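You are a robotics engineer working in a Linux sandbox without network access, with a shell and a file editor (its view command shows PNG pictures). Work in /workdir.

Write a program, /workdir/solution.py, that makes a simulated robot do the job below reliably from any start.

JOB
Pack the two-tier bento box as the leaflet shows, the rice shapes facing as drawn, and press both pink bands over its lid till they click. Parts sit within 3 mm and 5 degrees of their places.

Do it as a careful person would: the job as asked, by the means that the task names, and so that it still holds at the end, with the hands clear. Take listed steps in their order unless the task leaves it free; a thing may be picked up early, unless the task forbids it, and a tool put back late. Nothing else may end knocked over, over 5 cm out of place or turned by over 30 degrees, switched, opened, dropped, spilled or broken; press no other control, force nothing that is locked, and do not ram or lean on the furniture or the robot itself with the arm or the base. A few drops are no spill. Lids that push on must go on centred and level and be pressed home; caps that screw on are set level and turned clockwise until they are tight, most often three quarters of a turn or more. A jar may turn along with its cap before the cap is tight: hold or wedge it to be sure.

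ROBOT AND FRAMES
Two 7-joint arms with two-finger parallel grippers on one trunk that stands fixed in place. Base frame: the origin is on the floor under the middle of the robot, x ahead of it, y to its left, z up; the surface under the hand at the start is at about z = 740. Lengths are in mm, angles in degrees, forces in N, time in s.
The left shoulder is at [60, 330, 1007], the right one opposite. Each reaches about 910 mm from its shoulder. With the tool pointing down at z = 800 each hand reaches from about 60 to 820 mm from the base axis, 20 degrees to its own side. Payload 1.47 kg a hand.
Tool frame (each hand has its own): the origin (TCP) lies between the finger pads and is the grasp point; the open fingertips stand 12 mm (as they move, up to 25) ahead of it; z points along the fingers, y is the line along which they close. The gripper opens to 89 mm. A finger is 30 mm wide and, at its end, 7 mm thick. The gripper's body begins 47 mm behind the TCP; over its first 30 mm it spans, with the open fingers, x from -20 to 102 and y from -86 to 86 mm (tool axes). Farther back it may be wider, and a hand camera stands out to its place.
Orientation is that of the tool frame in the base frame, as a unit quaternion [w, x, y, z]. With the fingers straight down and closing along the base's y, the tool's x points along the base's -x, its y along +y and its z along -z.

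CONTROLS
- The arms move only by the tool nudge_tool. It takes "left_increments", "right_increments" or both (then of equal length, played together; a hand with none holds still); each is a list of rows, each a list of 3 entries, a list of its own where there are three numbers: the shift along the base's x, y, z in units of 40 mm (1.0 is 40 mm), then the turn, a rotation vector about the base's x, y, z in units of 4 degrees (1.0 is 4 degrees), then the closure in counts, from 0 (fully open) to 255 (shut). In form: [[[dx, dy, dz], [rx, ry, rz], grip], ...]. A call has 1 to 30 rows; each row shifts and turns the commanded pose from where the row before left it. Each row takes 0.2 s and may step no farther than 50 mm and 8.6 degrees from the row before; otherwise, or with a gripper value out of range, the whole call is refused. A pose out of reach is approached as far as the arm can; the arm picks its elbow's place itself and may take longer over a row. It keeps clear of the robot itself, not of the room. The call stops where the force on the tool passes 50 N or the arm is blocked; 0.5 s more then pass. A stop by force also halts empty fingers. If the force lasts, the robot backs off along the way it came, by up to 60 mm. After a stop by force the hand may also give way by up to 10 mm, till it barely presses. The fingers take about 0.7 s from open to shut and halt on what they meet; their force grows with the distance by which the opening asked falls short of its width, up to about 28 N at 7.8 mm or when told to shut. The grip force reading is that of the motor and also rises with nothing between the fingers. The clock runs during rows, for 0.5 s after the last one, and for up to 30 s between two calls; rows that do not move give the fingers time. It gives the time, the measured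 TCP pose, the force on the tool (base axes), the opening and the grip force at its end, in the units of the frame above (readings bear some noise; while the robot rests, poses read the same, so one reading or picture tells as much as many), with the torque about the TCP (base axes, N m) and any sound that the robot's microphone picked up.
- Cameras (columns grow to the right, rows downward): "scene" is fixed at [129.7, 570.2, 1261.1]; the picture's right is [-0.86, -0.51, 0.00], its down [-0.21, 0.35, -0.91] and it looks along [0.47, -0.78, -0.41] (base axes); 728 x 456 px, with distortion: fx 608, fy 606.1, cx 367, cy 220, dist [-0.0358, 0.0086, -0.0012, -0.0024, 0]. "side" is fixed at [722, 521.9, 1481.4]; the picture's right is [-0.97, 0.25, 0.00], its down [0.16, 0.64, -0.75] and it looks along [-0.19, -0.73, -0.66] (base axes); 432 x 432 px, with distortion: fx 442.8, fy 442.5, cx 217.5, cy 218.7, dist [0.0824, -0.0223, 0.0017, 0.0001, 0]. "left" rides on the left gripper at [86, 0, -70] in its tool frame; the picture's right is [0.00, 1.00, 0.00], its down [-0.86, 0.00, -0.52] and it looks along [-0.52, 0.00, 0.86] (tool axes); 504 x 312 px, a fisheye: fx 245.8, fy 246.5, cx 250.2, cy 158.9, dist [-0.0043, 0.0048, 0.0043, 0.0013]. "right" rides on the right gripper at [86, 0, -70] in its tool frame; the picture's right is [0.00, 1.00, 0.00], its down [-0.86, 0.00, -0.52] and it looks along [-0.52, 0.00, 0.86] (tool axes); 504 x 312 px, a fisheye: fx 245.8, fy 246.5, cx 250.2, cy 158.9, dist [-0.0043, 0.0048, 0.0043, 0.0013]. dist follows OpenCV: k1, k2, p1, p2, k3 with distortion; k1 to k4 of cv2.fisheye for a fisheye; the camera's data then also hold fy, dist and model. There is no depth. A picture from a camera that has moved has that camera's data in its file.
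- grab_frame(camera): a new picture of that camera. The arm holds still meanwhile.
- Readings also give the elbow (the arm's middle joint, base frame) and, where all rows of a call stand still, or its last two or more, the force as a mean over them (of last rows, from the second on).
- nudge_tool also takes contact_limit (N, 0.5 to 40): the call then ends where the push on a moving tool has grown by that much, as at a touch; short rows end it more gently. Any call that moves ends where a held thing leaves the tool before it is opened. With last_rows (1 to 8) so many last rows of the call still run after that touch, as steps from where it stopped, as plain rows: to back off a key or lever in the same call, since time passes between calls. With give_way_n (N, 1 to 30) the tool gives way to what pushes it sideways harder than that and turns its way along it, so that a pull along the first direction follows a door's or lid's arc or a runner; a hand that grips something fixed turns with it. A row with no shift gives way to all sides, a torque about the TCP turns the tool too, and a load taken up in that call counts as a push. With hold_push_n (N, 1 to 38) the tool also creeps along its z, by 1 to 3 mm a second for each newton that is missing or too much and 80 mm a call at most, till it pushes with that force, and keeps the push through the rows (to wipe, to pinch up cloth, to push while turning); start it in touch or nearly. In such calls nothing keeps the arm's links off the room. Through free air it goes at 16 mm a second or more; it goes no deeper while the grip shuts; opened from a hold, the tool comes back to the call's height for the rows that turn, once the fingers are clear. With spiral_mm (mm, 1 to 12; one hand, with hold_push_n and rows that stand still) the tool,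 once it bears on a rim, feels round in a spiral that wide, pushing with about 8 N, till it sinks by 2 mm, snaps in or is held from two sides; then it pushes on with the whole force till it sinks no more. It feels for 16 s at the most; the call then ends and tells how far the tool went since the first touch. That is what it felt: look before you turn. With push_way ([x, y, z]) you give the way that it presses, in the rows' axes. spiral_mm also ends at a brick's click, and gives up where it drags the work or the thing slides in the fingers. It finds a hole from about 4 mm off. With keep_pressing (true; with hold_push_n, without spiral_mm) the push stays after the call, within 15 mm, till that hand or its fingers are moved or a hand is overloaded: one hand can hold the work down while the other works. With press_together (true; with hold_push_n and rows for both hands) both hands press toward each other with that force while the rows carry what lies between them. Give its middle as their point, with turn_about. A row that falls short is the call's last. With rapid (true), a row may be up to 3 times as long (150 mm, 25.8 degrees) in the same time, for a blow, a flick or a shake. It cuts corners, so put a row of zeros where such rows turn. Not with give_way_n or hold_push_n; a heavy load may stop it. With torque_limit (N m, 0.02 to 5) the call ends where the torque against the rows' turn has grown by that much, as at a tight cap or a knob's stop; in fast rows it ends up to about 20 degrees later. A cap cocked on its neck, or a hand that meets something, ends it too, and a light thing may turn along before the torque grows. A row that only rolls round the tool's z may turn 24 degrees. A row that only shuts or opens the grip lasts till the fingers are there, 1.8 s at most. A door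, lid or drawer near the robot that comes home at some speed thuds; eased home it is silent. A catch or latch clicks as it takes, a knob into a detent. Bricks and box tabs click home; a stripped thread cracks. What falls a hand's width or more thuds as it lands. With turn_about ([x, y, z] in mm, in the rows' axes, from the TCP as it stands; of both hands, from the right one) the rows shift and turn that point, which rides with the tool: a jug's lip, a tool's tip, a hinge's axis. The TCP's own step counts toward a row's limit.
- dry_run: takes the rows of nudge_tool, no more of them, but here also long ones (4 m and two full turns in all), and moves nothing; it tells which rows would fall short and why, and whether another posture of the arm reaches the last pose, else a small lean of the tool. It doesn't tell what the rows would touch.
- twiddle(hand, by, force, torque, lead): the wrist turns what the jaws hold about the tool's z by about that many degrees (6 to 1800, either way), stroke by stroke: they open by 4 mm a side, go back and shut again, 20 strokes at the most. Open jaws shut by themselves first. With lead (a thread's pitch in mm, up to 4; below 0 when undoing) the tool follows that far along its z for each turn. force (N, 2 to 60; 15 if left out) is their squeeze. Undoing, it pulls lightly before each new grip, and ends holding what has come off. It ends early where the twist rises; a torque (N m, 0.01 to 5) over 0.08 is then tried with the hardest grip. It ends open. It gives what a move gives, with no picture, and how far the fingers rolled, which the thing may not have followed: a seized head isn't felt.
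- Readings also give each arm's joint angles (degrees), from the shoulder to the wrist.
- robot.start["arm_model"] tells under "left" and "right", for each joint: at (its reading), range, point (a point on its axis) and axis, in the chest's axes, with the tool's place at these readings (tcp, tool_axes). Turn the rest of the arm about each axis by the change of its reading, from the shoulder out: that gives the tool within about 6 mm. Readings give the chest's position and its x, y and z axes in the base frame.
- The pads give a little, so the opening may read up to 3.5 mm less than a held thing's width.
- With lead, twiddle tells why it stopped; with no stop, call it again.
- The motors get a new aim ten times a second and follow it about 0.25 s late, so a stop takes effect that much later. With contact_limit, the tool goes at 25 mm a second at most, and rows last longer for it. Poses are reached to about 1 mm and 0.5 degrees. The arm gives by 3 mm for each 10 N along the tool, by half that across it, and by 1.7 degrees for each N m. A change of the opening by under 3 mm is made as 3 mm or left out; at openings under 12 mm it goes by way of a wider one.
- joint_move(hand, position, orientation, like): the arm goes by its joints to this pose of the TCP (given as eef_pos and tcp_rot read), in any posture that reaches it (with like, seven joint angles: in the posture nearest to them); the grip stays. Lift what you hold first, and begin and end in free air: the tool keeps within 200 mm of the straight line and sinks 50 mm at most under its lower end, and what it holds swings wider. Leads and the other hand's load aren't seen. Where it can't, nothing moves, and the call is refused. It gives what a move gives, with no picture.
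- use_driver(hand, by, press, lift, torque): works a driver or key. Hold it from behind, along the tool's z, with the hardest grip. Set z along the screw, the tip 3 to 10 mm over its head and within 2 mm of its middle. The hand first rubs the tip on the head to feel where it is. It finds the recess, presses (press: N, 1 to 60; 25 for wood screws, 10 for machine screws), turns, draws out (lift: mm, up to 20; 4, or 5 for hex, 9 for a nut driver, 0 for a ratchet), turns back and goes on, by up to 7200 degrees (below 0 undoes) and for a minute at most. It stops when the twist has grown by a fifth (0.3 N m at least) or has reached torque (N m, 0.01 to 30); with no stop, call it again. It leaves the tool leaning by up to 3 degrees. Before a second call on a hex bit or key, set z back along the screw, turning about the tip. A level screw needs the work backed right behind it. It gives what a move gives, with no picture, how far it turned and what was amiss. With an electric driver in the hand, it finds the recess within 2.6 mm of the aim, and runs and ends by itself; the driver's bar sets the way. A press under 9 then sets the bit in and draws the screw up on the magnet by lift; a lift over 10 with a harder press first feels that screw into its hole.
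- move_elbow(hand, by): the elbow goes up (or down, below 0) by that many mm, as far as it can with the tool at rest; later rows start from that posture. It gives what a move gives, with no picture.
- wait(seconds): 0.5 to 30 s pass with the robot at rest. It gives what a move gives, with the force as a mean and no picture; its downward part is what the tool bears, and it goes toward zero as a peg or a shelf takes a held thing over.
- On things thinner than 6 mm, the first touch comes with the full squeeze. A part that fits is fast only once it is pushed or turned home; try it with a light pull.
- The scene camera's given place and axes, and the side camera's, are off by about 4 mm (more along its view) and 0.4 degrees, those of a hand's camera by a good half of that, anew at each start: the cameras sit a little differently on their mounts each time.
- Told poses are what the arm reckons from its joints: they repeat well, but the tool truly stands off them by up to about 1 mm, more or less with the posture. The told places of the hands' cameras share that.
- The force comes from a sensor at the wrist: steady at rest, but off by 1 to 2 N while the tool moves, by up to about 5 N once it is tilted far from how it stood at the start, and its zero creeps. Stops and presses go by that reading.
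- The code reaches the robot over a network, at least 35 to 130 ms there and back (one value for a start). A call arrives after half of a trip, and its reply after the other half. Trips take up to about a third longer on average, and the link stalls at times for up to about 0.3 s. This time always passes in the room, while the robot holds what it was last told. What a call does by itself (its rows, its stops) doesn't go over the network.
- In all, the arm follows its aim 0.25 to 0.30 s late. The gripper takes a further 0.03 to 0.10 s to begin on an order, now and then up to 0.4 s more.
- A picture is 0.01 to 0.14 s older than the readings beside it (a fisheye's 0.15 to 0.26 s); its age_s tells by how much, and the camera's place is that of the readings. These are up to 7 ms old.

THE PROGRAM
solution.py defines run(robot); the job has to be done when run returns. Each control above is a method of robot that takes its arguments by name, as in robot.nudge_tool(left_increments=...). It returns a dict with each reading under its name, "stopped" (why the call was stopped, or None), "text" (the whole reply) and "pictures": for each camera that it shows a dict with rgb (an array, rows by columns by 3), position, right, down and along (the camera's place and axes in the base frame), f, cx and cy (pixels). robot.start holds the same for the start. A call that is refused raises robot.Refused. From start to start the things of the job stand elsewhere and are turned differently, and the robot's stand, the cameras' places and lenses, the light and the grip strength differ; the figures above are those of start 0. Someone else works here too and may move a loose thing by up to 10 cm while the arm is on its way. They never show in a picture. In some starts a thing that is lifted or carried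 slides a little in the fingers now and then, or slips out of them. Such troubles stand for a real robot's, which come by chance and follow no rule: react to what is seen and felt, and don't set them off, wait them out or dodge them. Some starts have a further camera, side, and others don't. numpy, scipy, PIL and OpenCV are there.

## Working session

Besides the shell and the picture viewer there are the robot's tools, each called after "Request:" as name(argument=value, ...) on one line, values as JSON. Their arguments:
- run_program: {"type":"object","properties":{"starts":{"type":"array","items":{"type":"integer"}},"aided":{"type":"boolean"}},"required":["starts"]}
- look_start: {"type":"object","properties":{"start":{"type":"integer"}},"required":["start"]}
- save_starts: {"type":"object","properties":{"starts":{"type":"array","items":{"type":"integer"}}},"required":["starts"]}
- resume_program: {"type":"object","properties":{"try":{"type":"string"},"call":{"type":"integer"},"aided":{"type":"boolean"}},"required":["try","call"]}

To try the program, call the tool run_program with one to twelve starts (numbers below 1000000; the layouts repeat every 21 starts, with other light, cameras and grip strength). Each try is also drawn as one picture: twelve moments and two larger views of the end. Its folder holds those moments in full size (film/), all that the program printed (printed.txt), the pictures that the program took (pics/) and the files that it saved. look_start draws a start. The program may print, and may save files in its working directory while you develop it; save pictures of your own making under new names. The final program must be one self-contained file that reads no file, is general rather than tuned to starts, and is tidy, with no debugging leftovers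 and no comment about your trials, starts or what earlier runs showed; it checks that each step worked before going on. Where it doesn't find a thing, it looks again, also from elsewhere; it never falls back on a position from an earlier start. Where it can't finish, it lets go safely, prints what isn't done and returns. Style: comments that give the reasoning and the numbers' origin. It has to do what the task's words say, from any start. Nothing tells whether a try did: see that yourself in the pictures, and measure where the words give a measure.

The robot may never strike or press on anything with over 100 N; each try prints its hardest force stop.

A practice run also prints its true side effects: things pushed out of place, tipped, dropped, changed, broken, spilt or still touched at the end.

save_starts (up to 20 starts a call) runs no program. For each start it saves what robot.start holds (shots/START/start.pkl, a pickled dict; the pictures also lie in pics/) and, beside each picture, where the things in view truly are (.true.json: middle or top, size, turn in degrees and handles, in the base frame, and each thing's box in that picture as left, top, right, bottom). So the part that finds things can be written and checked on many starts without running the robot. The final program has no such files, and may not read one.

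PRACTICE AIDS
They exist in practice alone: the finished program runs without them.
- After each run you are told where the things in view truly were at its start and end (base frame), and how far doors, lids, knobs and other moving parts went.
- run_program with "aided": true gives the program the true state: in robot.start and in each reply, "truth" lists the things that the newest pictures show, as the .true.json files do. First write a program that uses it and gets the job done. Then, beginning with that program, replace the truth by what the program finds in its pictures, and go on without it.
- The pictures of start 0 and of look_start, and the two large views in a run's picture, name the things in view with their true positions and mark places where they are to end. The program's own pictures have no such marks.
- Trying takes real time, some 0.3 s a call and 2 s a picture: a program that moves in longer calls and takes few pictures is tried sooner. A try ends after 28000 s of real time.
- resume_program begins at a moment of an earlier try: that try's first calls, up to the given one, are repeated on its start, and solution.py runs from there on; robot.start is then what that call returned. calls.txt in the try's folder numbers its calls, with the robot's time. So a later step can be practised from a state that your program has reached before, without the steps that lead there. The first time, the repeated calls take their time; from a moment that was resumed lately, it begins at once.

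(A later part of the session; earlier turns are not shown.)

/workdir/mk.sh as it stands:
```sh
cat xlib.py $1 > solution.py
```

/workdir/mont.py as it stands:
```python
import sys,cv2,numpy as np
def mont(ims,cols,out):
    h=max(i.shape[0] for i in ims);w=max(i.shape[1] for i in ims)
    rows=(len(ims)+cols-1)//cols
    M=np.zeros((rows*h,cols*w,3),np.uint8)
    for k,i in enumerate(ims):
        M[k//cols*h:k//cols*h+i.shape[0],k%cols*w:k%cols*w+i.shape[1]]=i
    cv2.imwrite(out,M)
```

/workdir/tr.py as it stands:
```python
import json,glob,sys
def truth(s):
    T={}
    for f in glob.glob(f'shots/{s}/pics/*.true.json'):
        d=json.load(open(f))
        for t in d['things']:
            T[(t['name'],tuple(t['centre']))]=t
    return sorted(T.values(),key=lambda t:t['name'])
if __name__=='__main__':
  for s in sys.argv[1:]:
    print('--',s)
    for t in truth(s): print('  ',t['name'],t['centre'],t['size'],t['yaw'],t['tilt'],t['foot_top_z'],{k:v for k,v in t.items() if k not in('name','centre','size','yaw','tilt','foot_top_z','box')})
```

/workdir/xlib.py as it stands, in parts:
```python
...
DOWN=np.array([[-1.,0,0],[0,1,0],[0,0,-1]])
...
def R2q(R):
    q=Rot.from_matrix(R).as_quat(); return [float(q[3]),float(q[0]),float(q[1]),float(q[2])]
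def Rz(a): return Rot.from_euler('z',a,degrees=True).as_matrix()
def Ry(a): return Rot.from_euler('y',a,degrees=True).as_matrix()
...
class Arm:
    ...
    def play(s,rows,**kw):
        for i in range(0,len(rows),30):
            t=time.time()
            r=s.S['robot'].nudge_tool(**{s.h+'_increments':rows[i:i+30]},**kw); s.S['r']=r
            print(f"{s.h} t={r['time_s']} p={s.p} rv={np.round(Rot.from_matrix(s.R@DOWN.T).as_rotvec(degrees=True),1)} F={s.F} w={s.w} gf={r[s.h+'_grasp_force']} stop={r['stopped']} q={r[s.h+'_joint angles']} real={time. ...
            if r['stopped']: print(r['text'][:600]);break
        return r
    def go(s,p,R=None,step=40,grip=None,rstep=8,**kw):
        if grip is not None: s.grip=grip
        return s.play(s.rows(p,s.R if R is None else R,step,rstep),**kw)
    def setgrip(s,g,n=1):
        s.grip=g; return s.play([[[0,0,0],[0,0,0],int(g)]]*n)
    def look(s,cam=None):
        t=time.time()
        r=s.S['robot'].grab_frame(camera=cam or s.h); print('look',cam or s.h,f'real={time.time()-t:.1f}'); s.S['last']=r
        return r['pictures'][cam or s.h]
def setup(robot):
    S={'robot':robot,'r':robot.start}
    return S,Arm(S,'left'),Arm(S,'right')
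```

View /workdir/v/a.png

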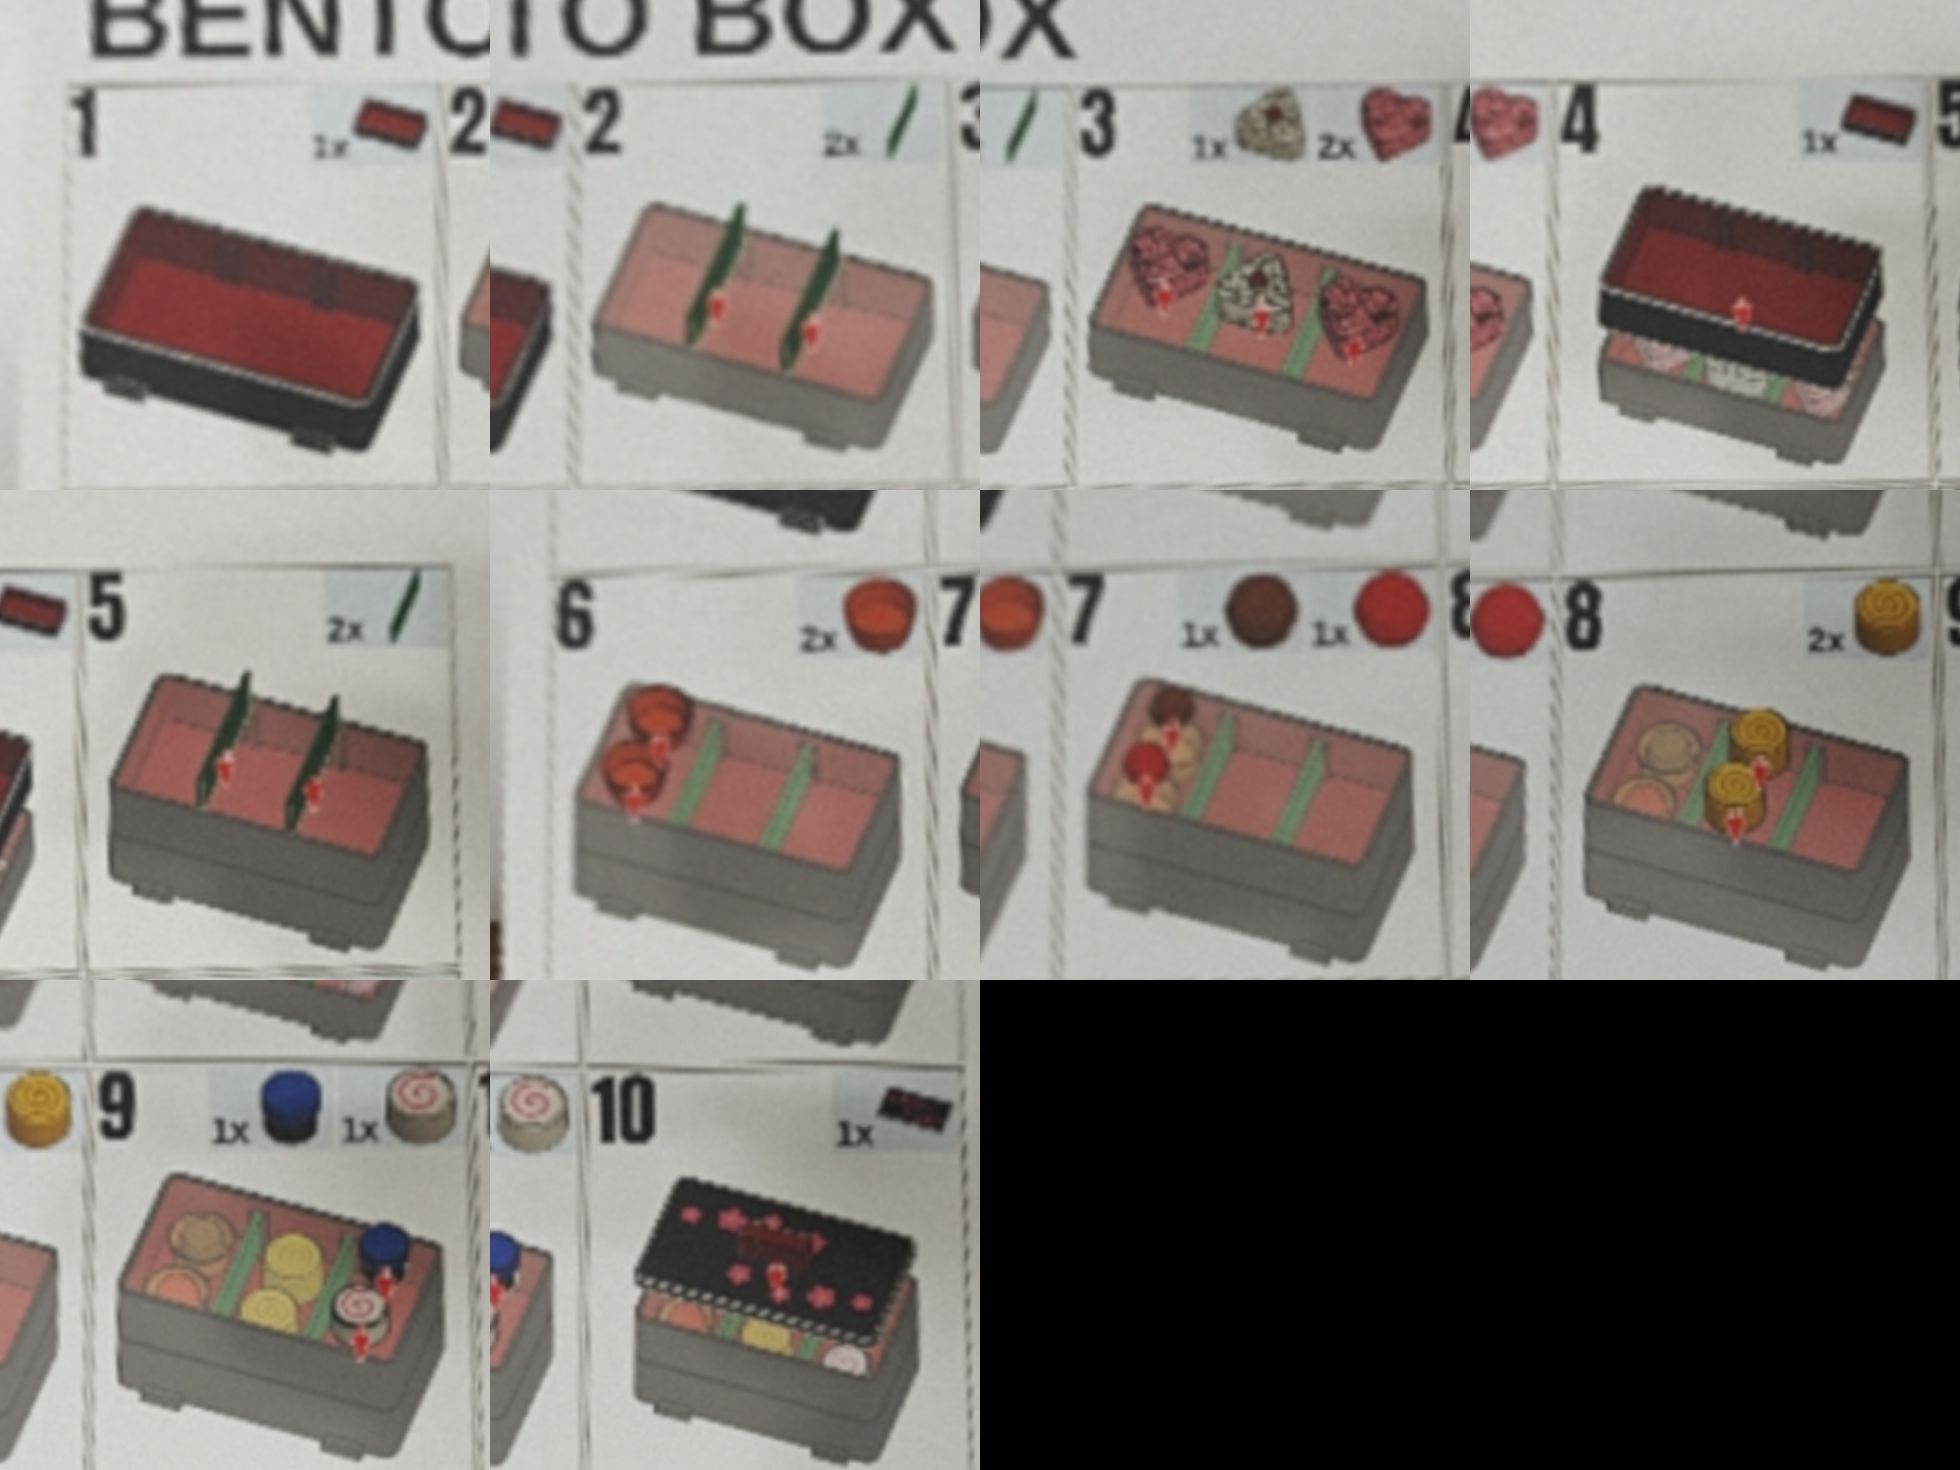

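View /workdir/runs/005_start12/pics/000_side.png

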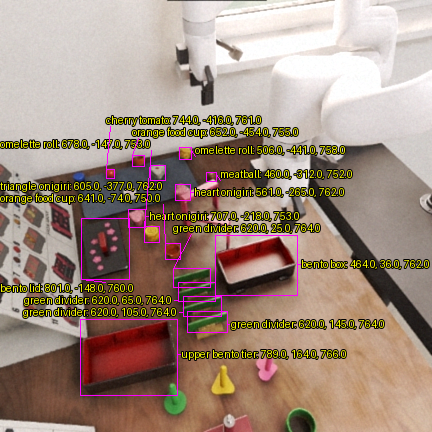

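```bash
cd /workdir; cat >> xlib.py <<'E'
def viewpose(t,d,yaw=0,tilt=0,off=8):
    Rt=Rz(yaw)@Ry(-tilt)@DOWN
    a=np.radians(31-off); dirc=-np.sin(a)*Rt[:,0]+np.cos(a)*Rt[:,2]
    c=np.asarray(t,float)-dirc*d
    return c-86*Rt[:,0]+70*Rt[:,2],Rt
def jm(A,p,R,like=None):
    kw={} if like is None else {'like':like}
    try:
        r=A.S['robot'].joint_move(hand=A.h,position=[float(v) for v in p],orientation=R2q(R),**kw); A.S['r']=r
        print('jm',A.h,r['time_s'],A.p,r[A.h+'_joint angles'],r['stopped'])
    except Exception as e: print('jm refused',e)
E
cat > e3.py <<'E'
def run(robot):
    S,L,Rr=setup(robot)
    r=L.go([400,250,1050],DOWN)
    def view(A,t,d,yaw=0,tilt=0,name='',off=8):
        p,R=viewpose(t,d,yaw,tilt,off)
        z=max(A.p[2],p[2],900)
        if np.linalg.norm(A.p[:2]-p[:2])>30:
            A.go([A.p[0],A.p[1],z]); A.go([p[0],p[1],z],R)
        print('VIEW',name,p)
        A.go(p,R); A.look()
    view(Rr,[670,-225,760],190,0,-20,'box top')
    view(Rr,[670,-197,760],140,0,-20,'box slot')
    view(Rr,[670,-225,760],200,60,0,'box side')
    view(Rr,[794,-211,760],190,10,20,'lid')
    view(Rr,[647,-405,775],130,0,-10,'heart')
    view(Rr,[379,-505,767],130,20,-23,'heart top')
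    view(Rr,[371,-341,755],130,20,0,'cup')
    view(Rr,[447,-453,755],130,20,0,'tomato')
    view(Rr,[536,-462,770],130,20,0,'roll')
    view(Rr,[800,-500,760],170,0,20,'pot')
    view(Rr,[527,-314,767],170,30,-23,'tri')
    view(Rr,[500,-230,800],220,30,10,'bands')
    view(Rr,[500,-230,800],260,80,25,'bands')
    Rr.go([400,-400,1000]);
    view(L,[512,-60,770],190,-20,0,'rack')
    view(L,[512,0,770],160,-80,20,'rack')
    view(L,[740,23,770],230,-20,20,'tier')
E
sh mk.sh e3.py
```

```text
(no output)
```

Request:
run_program(starts=[0], aided=true)

```text
start 0: the program ran to its end; ended at 75 s after 64 calls; force stops 0; side effects: none; picture: runs/006_start0/film.png
truly, at the start (base frame, mm): bento box middle [670.0, -225.0, 763.0], turned -90.0 degrees; upper bento tier middle [762.0, 23.0, 766.0], turned 99.0 degrees; bento lid middle [794.0, -211.0, 760.0], turned -90.0 degrees; green divider middle [504.0, 0.0, 764.0], turned -82.0 degrees; green divider middle [509.0, -39.0, 764.0], turned -82.0 degrees; green divider middle [515.0, -79.0, 764.0], turned -82.0 degrees; green divider middle [520.0, -119.0, 764.0], turned -82.0 degrees; heart onigiri middle [647.0, -405.0, 762.0], turned 13.0 degrees; heart onigiri middle [379.0, -505.0, 753.0], turned -75.0 degrees; triangle onigiri middle [527.0, -314.0, 753.0], turned -70.0 degrees; orange food cup middle [371.0, -341.0, 750.0], turned 97.0 degrees; omelette roll middle [649.0, -483.0, 762.0], turned -76.0 degrees; orange food cup middle [752.0, -361.0, 759.0], turned -114.0 degrees; omelette roll middle [536.0, -462.0, 762.0], turned -120.0 degrees; cherry tomato middle [447.0, -453.0, 752.0], turned -81.0 degrees; meatball middle [743.0, -566.0, 752.0], turned -60.0 degrees
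truly, at the end (base frame, mm): bento box middle [670.0, -225.0, 763.0], turned -90.0 degrees; upper bento tier middle [762.0, 23.0, 766.0], turned 99.0 degrees; bento lid middle [794.0, -211.0, 760.0], turned -90.0 degrees; green divider middle [504.0, 0.0, 764.0], turned -82.0 degrees; green divider middle [509.0, -39.0, 764.0], turned -82.0 degrees; green divider middle [515.0, -79.0, 764.0], turned -82.0 degrees; green divider middle [520.0, -119.0, 764.0], turned -82.0 degrees; heart onigiri middle [647.0, -405.0, 762.0], turned 13.0 degrees; heart onigiri middle [379.0, -505.0, 753.0], turned -75.0 degrees; triangle onigiri middle [527.0, -314.0, 753.0], turned -70.0 degrees; orange food cup middle [371.0, -341.0, 750.0], turned 97.0 degrees; omelette roll middle [649.0, -483.0, 762.0], turned -76.0 degrees; orange food cup middle [752.0, -361.0, 759.0], turned -114.0 degrees; omelette roll middle [536.0, -462.0, 762.0], turned -120.0 degrees; cherry tomato middle [447.0, -453.0, 752.0], turned -81.0 degrees; meatball middle [743.0, -566.0, 752.0], turned -60.0 degrees
.2  930.2] rv=[ 2.6 -9.6 29.6] F=[-0.3  0.1 -0.1] w=88.8 gf=0.1 stop=None q=[-86.9, -80.4, 66.7, 131.3, 76.6, 97.3, 109.5] real=0.4
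look right real=0.7
right t=55.0 p=[ 479.7 -242.1  947.2] rv=[ 2.6 -9.7 29.6] F=[0.1 0.  0. ] w=88.8 gf=0.0 stop=None q=[-87.4, -79.0, 64.7, 129.8, 74.5, 98.2, 109.8] real=0.4
right t=57.1 p=[ 485.7 -313.6  947.2] rv=[ 17.7 -20.7  78.7] F=[-0.8  0.9  0.6] w=88.8 gf=0.1 stop=None q=[-105.4, -56.8, 71.6, 125.3, 70.8, 101.9, 46.5] real=1.2
VIEW bands [ 485.11975658 -314.39005401  946.87758307]
right t=58.0 p=[ 484.7 -314.5  946.7] rv=[ 17.5 -20.7  78.7] F=[-0.5  0.5  0.5] w=88.8 gf=0.0 stop=None q=[-105.4, -56.8, 71.6, 125.6, 70.8, 101.8, 46.3] real=0.4
look right real=0.6
right t=59.6 p=[ 400.3 -400.5 1000. ] rv=[ 17.4 -20.9  78.7] F=[-0.3  0.4  0.4] w=88.8 gf=0.1 stop=None q=[-107.9, -51.5, 57.0, 128.9, 55.2, 107.5, 34.7] real=0.7
left t=60.5 p=[ 400.1  249.7 1049.9] rv=[0. 0. 0.] F=[ 0.2 -0.5 -0.4] w=88.8 gf=0.1 stop=None q=[19.7, -25.4, -5.1, 127.7, -2.3, 77.7, -164.5] real=0.4
left t=63.3 p=[ 523.3  -64.8 1049.9] rv=[ -0.1   0.  -19.8] F=[ 0.  -0.1 -0.3] w=88.8 gf=0.0 stop=None q=[34.5, 28.8, 9.1, 64.7, -4.3, 86.8, -157.1] real=1.6
VIEW rack [523.05180534 -64.02252818 874.89592216]
left t=65.0 p=[523.8 -63.4 875.6] rv=[  0.    0.2 -20.1] F=[ 0.2 -0.5  0. ] w=88.8 gf=0.1 stop=None q=[32.3, 32.0, 10.1, 88.7, -6.1, 60.0, -156.3] real=0.9
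look left real=0.6
left t=66.1 p=[522.9 -62.8 898.7] rv=[  0.    0.2 -20.1] F=[ 0.3 -0.1 -0.3] w=88.8 gf=0.0 stop=None q=[34.0, 30.3, 8.1, 87.2, -4.5, 63.0, -157.2] real=0.5
left t=69.2 p=[512.4  -3.6 899.9] rv=[-12.4 -14.8 -72.6] F=[ 0.1  0.6 -0.4] w=88.8 gf=0.0 stop=None q=[-31.3, 95.8, 108.9, 110.0, -89.5, 91.7, -175.4] real=1.9
VIEW rack [511.242067     4.29845164 850.65184113]
left t=70.2 p=[511.3  -3.8 899. ] rv=[-12.6 -14.8 -72.6] F=[-0.3  0.2 -0.4] w=88.8 gf=0.0 stop=None q=[-31.0, 97.1, 109.6, 110.3, -90.4, 92.7, -175.3] real=0.5
look left real=0.6
left t=71.2 p=[511.4  -3.5 900.8] rv=[-12.4 -14.8 -72.6] F=[ 0.   0.6 -0.5] w=88.8 gf=0.0 stop=None q=[-31.0, 96.9, 109.8, 110.2, -90.2, 92.8, -175.3] real=0.4
left t=73.3 p=[691.4  39.9 902.3] rv=[ -3.2 -19.9 -20. ] F=[-0.3  0.1  0.1] w=88.8 gf=0.1 stop=None q=[-20.7, 90.0, 106.3, 82.7, -105.5, 91.0, -140.5] real=1.2
VIEW tier [691.03764734  40.82083897 901.84660024]
left t=74.4 p=[691.   41.4 901.7] rv=[ -3.5 -19.7 -19.5] F=[0.  0.2 0.3] w=88.8 gf=0.0 stop=None q=[-20.9, 90.0, 106.3, 82.8, -105.2, 91.1, -140.1] real=0.5
look left real=0.5
```

```bash
cd /workdir; python3 - <<'E'
from mont import *
import glob
fs=sorted(glob.glob('runs/006_start0/pics/*.png'))[4:]
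print(fs)
ims=[cv2.resize(cv2.imread(f),None,fx=2,fy=2,interpolation=cv2.INTER_CUBIC) for f in fs]
mont(ims[:4],2,'v/a.png');mont([i[100:560,250:760] for i in ims[4:11]],4,'v/b.png');mont([ims[i] for i in (11,12,13,15)],2,'v/c.png')
E
```

```text
['runs/006_start0/pics/006_right.png', 'runs/006_start0/pics/010_right.png', 'runs/006_start0/pics/013_right.png', 'runs/006_start0/pics/017_right.png', 'runs/006_start0/pics/022_right.png', 'runs/006_start0/pics/027_right.png', 'runs/006_start0/pics/032_right.png', 'runs/006_start0/pics/036_right.png', 'runs/006_start0/pics/041_right.png', 'runs/006_start0/pics/046_right.png', 'runs/006_start0/pics/051_right.png', 'runs/006_start0/pics/055_right.png', 'runs/006_start0/pics/060_right.png', 'runs/006_start0/pics/066_left.png', 'runs/006_start0/pics/071_left.png', 'runs/006_start0/pics/076_left.png']
```

View /workdir/v/a.png

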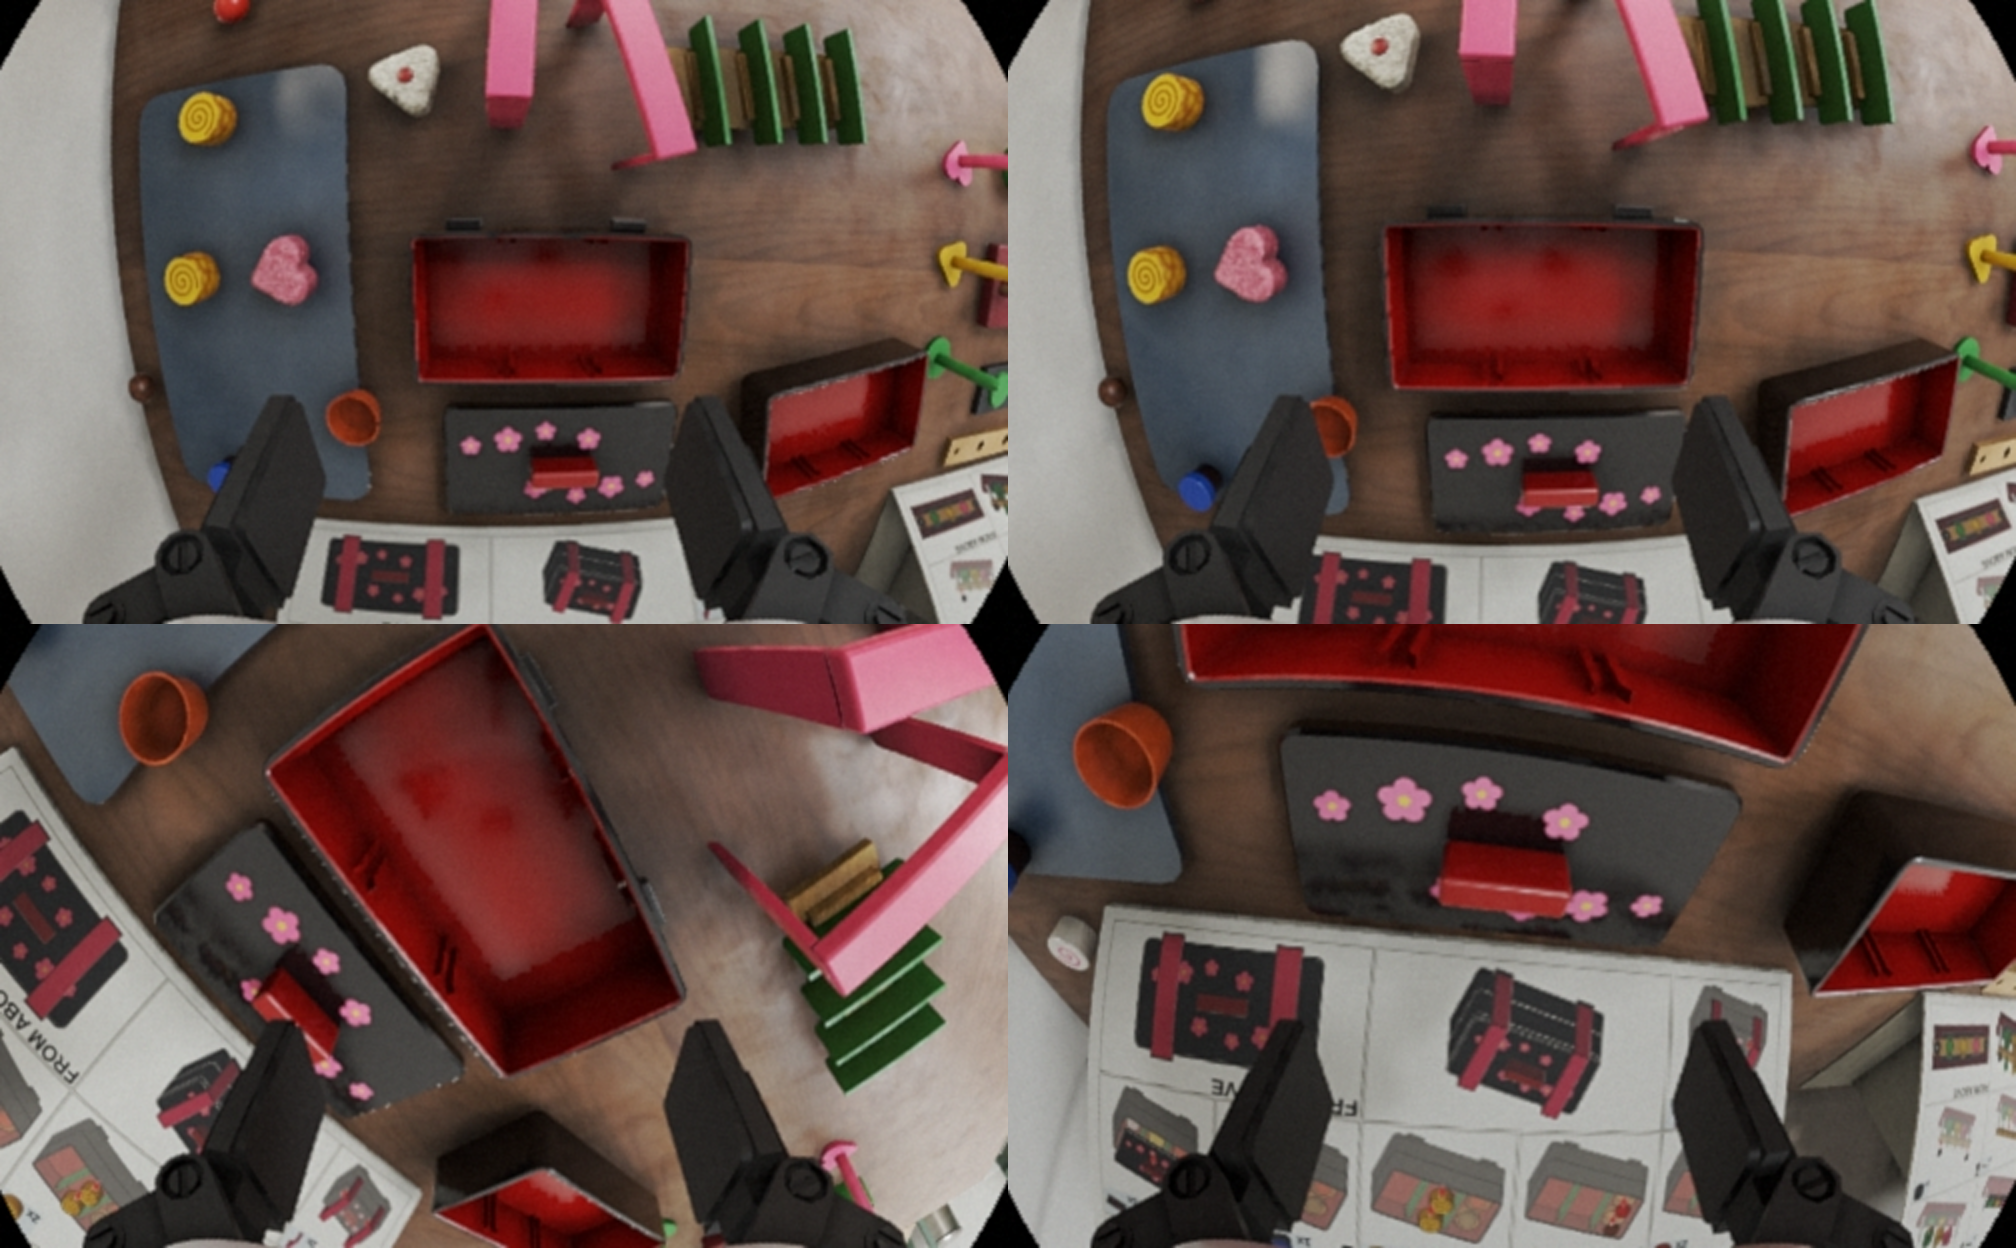

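View /workdir/v/b.png

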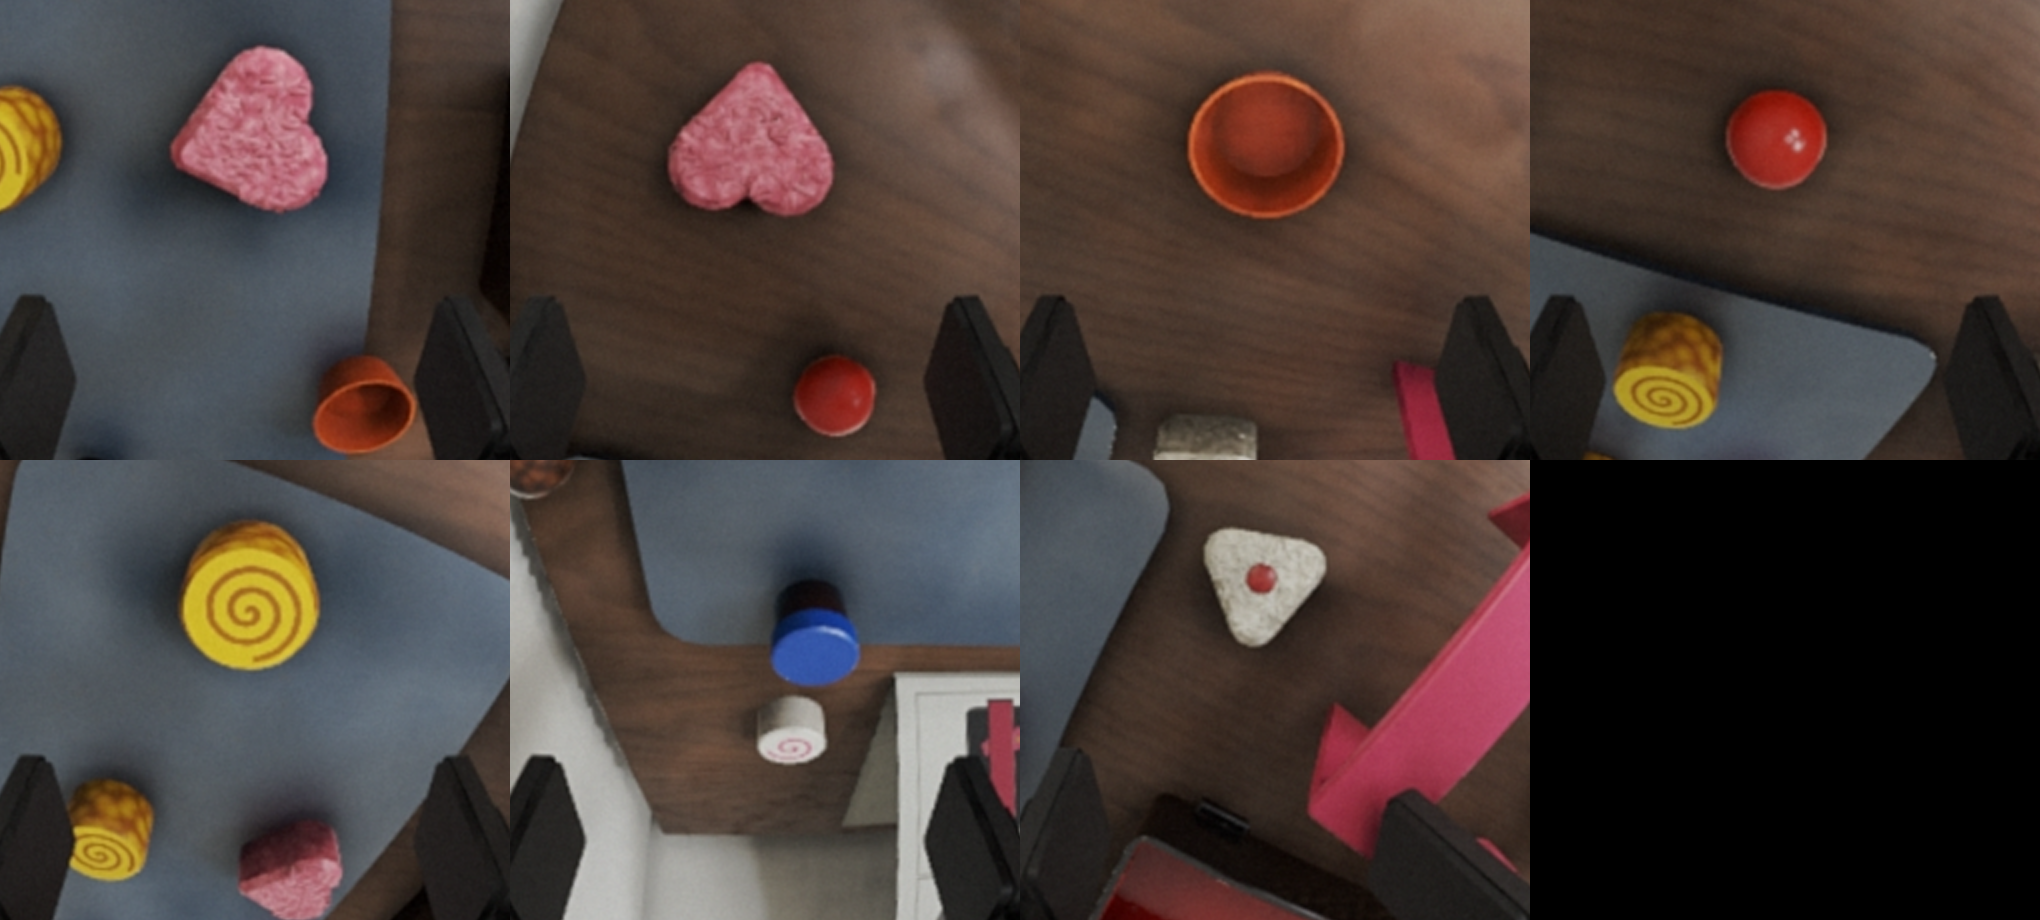

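View /workdir/v/c.png

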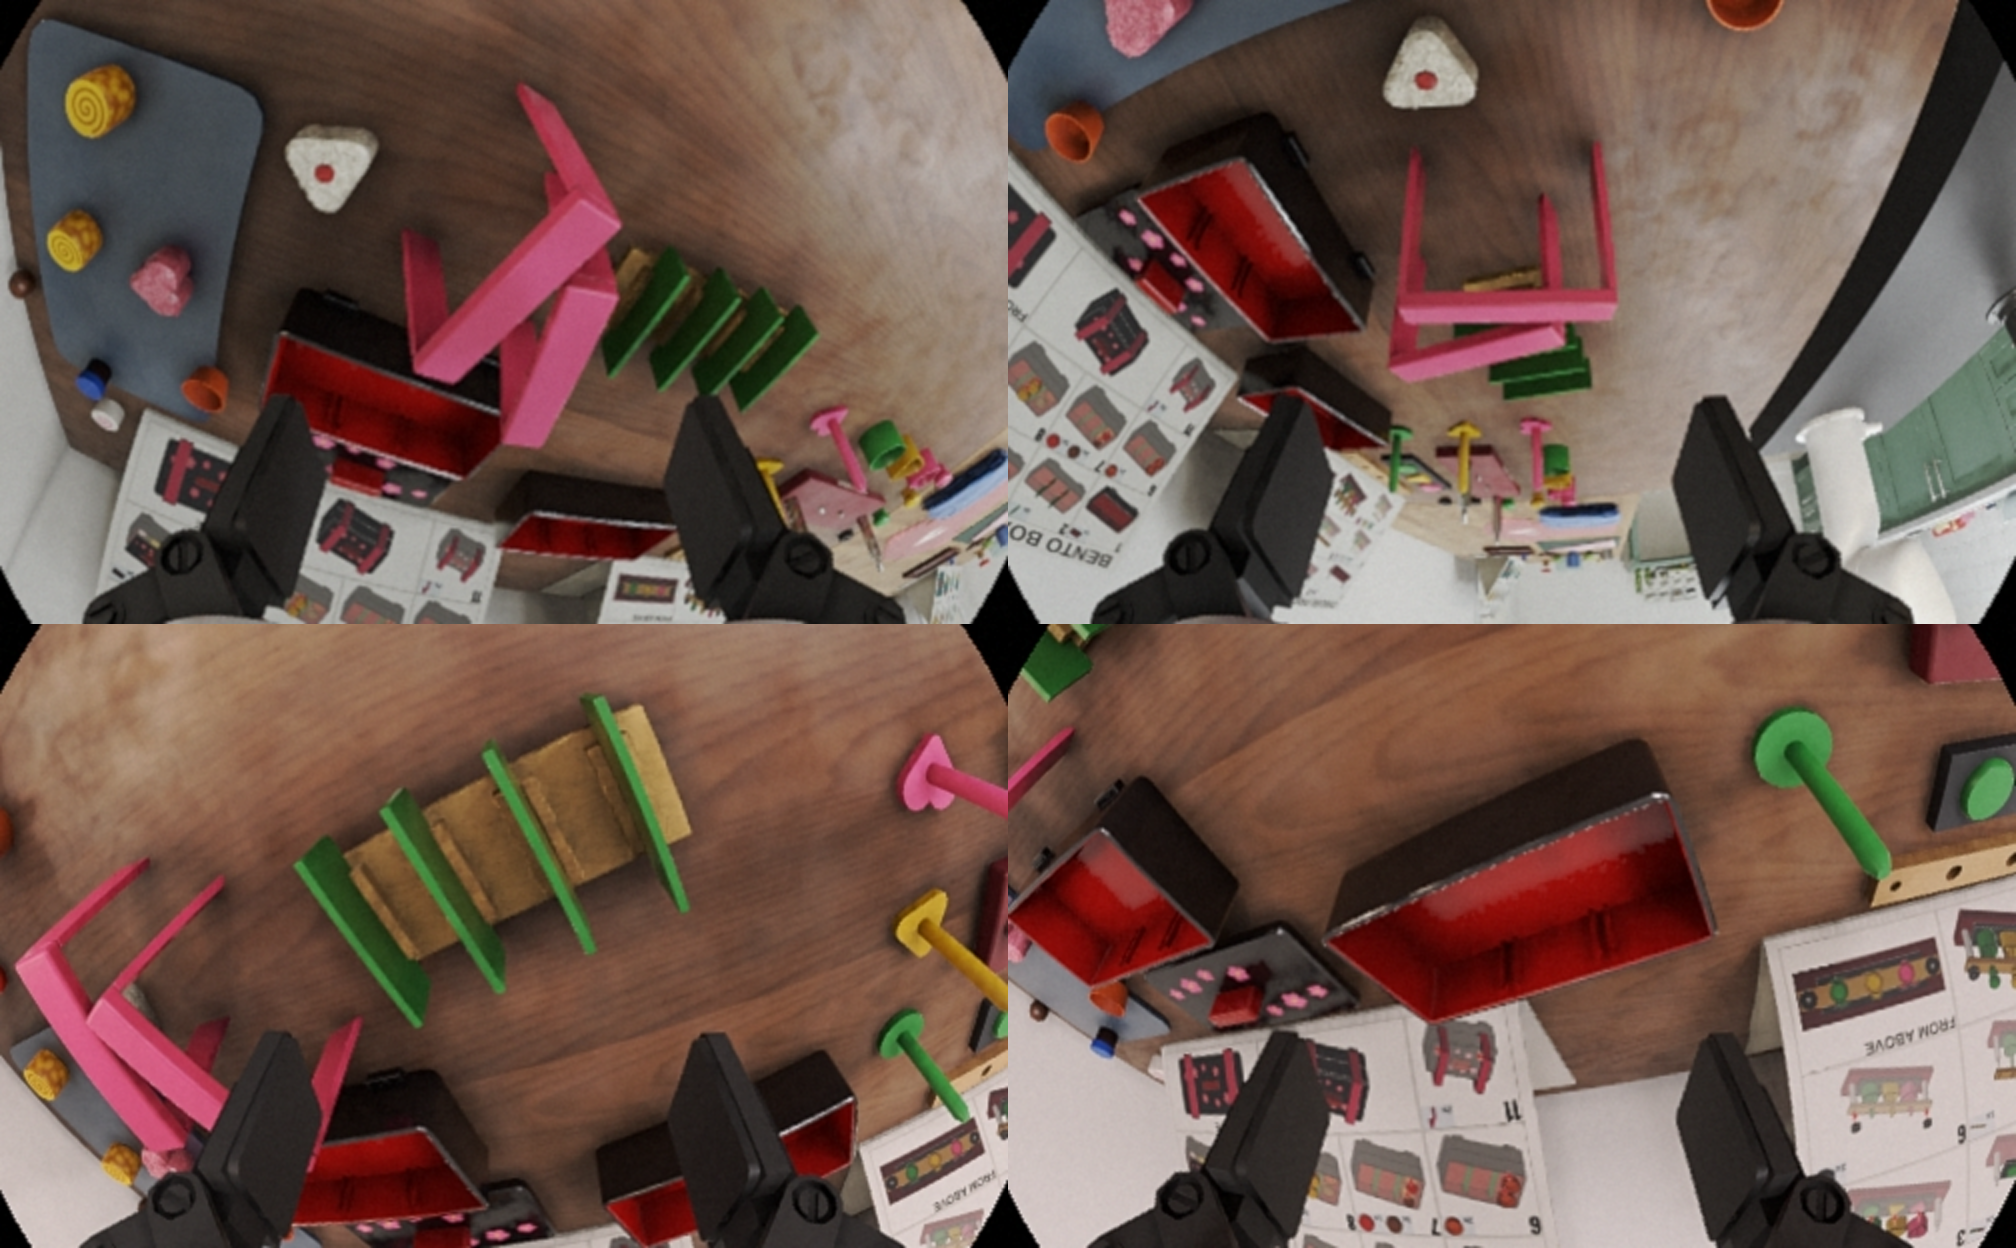

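```bash
cd /workdir
python3 - <<'E'
import pickle,numpy as np
from scipy.spatial.transform import Rotation as Rot
np.set_printoptions(precision=3,suppress=True)
for s in (0,12,5):
  d=pickle.load(open(f'shots/{s}/start.pkl','rb'))
  for h in ('left','right'):
    m=d['arm_model'][h]; P=np.array(m['point']+[m['tcp']]);A=np.array(m['axis']);T=np.array(m['tool_axes']).T
    for i in range(7):
        R=Rot.from_rotvec(A[i]/np.linalg.norm(A[i])*-np.radians(m['at'][i])).as_matrix()
        P[i+1:]=(P[i+1:]-P[i])@R.T+P[i];A[i+1:]=A[i+1:]@R.T;T=R@T
    if s==0: print(h,P,A,T,sep='\n')
    else: print(s,h,P[-1],T.ravel())
E
```

```text
left
[[ 60.    330.      0.   ]
 [ 60.    330.      0.   ]
 [ 59.982 330.042 292.965]
 [112.501 330.017 293.056]
 [ 35.004 330.017 635.57 ]
 [ 35.004 330.017 635.57 ]
 [-40.917 329.993 732.558]
 [-40.915 329.996 882.358]]
[[ 0.  0. -1.]
 [ 0.  1.  0.]
 [ 0.  0. -1.]
 [-0.  1.  0.]
 [-0.  0. -1.]
 [ 0.  1.  0.]
 [ 0. -0. -1.]]
[[-1.  0. -0.]
 [-0. -1.  0.]
 [-0.  0.  1.]]
right
[[  60.    -330.       0.   ]
 [  60.    -330.       0.   ]
 [  59.941 -330.015  292.992]
 [ 112.52  -330.068  292.979]
 [  35.078 -330.037  635.473]
 [  35.078 -330.037  635.473]
 [ -40.934 -330.025  732.483]
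 [ -40.914 -329.991  882.285]]
[[ 0.  0.  1.]
 [ 0.  1.  0.]
 [ 0. -0.  1.]
 [ 0.  1.  0.]
 [ 0.  0.  1.]
 [ 0.  1.  0.]
 [ 0. -0.  1.]]
[[-1. -0.  0.]
 [ 0. -1. -0.]
 [ 0.  0.  1.]]
12 left [-41.033 330.122 882.282] [-1. -0.  0.  0. -1.  0.  0.  0.  1.]
12 right [ -40.888 -330.019  882.262] [-1. -0. -0.  0. -1.  0. -0.  0.  1.]
5 left [-40.918 329.997 882.306] [-1.  0.  0. -0. -1.  0.  0.  0.  1.]
5 right [ -40.983 -329.996  882.21 ] [-1. -0. -0.  0. -1.  0. -0.  0.  1.]
```

```bash
cd /workdir; cat >> xlib.py <<'E'

SH={'left':np.array([60.,330,1007]),'right':np.array([60.,-330,1007])}
UPPER=np.array([52.5,0,293.]);FORE=np.array([-77.5,0,342.5]);HAND=np.array([-76.,0,246.8])
FLIP=np.diag([-1.,-1,1])
def rzs(a):
    c,s=np.cos(a),np.sin(a);o=np.zeros_like(c);return np.stack([c,-s,o,s,c,o,o,o,o+1],-1).reshape(np.shape(a)+(3,3))
def rys(a):
    c,s=np.cos(a),np.sin(a);o=np.zeros_like(c);return np.stack([c,o,s,o,o+1,o,-s,o,c],-1).reshape(np.shape(a)+(3,3))
def sgn(h): return np.array([-1,1,-1,1,-1,1,-1.]) if h=='left' else np.ones(7)
def fk(h,q):
    q=np.radians(np.asarray(q,float)*sgn(h))
    R3=rzs(q[0])@rys(q[1])@rzs(q[2]);e=SH[h]+R3@UPPER
    R4=R3@rys(q[3]);w=e+R4@FORE;R6=R4@rzs(q[4])@rys(q[5])
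    return w+R6@HAND,R6@rzs(q[6])@FLIP,e,w
def ik(h,p,R,near=None):
    q7=np.radians(np.tile(np.arange(-165,165.1,1.5),2));br=np.repeat([1,-1],len(q7)//2)
    R6=R@FLIP@rzs(-q7);D=p-R6@HAND-SH[h];d2=(D*D).sum(1)
    a,b=np.linalg.norm(UPPER),np.linalg.norm(FORE)
    c=(d2-a*a-b*b)/(2*a*b);ok=np.abs(c)<1
    q4=np.arctan2(52.5,293)+np.arctan2(77.5,342.5)+np.arccos(np.clip(c,-1,1))
    D4=rys(-q4)@UPPER+FORE;D6=np.einsum('nji,nj->ni',R6,D)
    m=np.hypot(D6[:,0],D6[:,2]);k=D4[:,2]/m;ok&=np.abs(k)<=1.0005
    q6=np.arctan2(-D6[:,0],D6[:,2])+br*np.arccos(np.clip(k,-1,1));q6=(q6+np.pi*.6)%(2*np.pi)-np.pi*.6
    R5=R6@rys(-q6);D5=np.einsum('nji,nj->ni',R5,D)
    q5=np.arctan2(-D5[:,1]*np.sign(D4[:,0]),D5[:,0]*np.sign(D4[:,0]))
    R3=R5@rzs(-q5)@rys(-q4);s=np.where(R3[:,2,0]*0+np.einsum('ni,ni->n',R3[:,:2,2],D[:,:2])>=0,1,-1)
    q2=s*np.arccos(np.clip(R3[:,2,2],-1,1));q1=np.arctan2(s*R3[:,1,2],s*R3[:,0,2]);q3=np.arctan2(s*R3[:,2,1],-s*R3[:,2,0])
    Q=np.degrees(np.stack([q1,q2,q3,q4,q5,q6,q7],1));E=SH[h]+R3@UPPER
    ok&=(np.abs(Q[:,[0,2,4]])<165).all(1)&(np.abs(Q[:,1])<110)&(Q[:,3]<170)&(Q[:,5]>-85)&(Q[:,5]<165)
    if not ok.any(): return None
    n=np.cross(D,[0,0,1.]);n/=np.linalg.norm(n,axis=1)[:,None]
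    side=np.einsum('ni,ni->n',E-SH[h],n)
    cost=np.abs(side)+(1300-E[:,2])*.5+np.maximum(np.abs(Q[:,6])-145,0)*4+(E[:,1]<-450)*1e3
    cost[~ok]=1e9;i=np.argmin(cost)
    return Q[i]*sgn(h)
def jgo(A,p,R):
    q=ik(A.h,np.asarray(p,float),R)
    if q is None: print('NO IK',p); return False
    print('ik',np.round(q,1)); jm(A,p,R,[float(v) for v in q]); return True
E
cat > e4.py <<'E'
def run(robot):
    S,L,Rr=setup(robot)
    jgo(L,[400,300,1000],Rz(-90)@DOWN)
    P=np.array([350.,-130,900])
    jgo(Rr,P,Rz(180)@DOWN)
    print('small steps')
    for i in range(8): Rr.play([[[0,.25/40,0],[0,0,0],0]])
    for i in range(8): Rr.play([[[0,-.25/40,0],[0,0,0],0]])
    for i in range(3): Rr.play([[[0,0,0],[0,0,0],0]])
    for i in range(6): Rr.play([[[.3/40,0,-.3/40],[0,0,.2/4],0]])
    print('grip')
    for g in (50,100,130,150,170,200,230,255,200,150,100,0):
        Rr.setgrip(g); Rr.look()
    print('touch')
    for g in (0,140,255):
        Rr.setgrip(g)
        Rr.go([350,-130,775],Rz(180)@DOWN)
        Rr.go([350,-130,745],Rz(180)@DOWN,step=2,contact_limit=3)
        Rr.play([[[0,0,0],[0,0,0],g]]*2)
        Rr.go([350,-130,800],Rz(180)@DOWN)
    Rr.setgrip(0)
    print('orbit')
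    for z in (860,950):
      for yaw in (75,135,195,255,315,345)[::1 if z==860 else -1]:
        if z==860 and yaw==75: jgo(Rr,[350,-130,z],Rz(yaw)@DOWN)
        else: Rr.go([350,-130,z],Rz(yaw)@DOWN)
        Rr.look()
    jgo(Rr,[670,-197,900],Rz(180)@DOWN)
    Rr.go([670,-197,820],Rz(180)@DOWN);Rr.look()
    Rr.go([670,-197,900],Rz(180)@DOWN)
    jgo(Rr,[670,-197,900],Rz(0)@DOWN)
    Rr.go([670,-197,820],Rz(0)@DOWN);Rr.look()
    Rr.go([670,-197,900],Rz(0)@DOWN)
E
cat > t.py <<'E'
from xlib import *
for h in ('left','right'):
  for p,y,t in (([400,300,1000],-90,0),([670,-197,800],0,0),([670,-197,800],180,0),([350,-130,860],75,0),([350,-130,860],345,0),([800,-125,770],0,20),([670,-150,770],0,25)):
    R=Rz(y)@Ry(-t)@DOWN;q=ik(h,np.array(p,float),R)
    if q is None: print(h,p,None);continue
    f=fk(h,q);print(h,p,y,np.round(q,1),np.round(f[0]-p,2),np.round(np.abs(f[1]-R).max(),4),np.round(f[2]))
E
python3 t.py; sh mk.sh e4.py
```

```text
left [400, 300, 1000] -90 [  3.6 -26.3   1.2 136.6   0.6  69.7  94.5] [0. 0. 0.] 0.0 [ -23.  334. 1293.]
left [670, -197, 800] None
left [670, -197, 800] None
left [350, -130, 860] 75 [ 55.6  20.8   2.3 108.3  -1.1  51.  -46.5] [ 0.  0. -0.] 0.0 [ 145.  202. 1262.]
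left [350, -130, 860] 345 [  55.6   20.8    2.3  108.3   -1.1   51.  -136.5] [0. 0. 0.] 0.0 [ 145.  202. 1262.]
left [800, -125, 770] None
left [670, -150, 770] 0 [  41.2   66.5    1.1   52.7  -25.1   44.3 -123. ] [-0.  0.  0.] 0.0 [ 277.  139. 1076.]
right [400, 300, 1000] None
right [670, -197, 800] 0 [   8.    40.7    5.6   87.3   -4.6   52.3 -165. ] [0. 0. 0.] 0.0 [ 288. -293. 1195.]
right [670, -197, 800] 180 [12.8 40.5 -0.6 87.3  0.5 52.2 12. ] [-0.  0.  0.] 0.0 [ 285. -280. 1196.]
right [350, -130, 860] 75 [ 3.420e+01 -1.290e+01  4.000e-01  1.498e+02  1.000e-01  4.300e+01
  1.395e+02] [ 0. -0. -0.] 0.0 [  48. -338. 1304.]
right [350, -130, 860] 345 [ 3.420e+01 -1.290e+01  4.000e-01  1.498e+02  1.000e-01  4.300e+01
 -1.305e+02] [-0. -0. -0.] 0.0 [  48. -338. 1304.]
right [800, -125, 770] 0 [   5.9   64.6   19.7   58.3  -32.9   42.5 -147. ] [ 0. -0.  0.] 0.0 [ 343. -283. 1088.]
right [670, -150, 770] 0 [  14.8   36.8    0.5  108.8  -33.4   12.1 -133.5] [ 0.  0. -0.] 0.0 [ 270. -274. 1210.]
```

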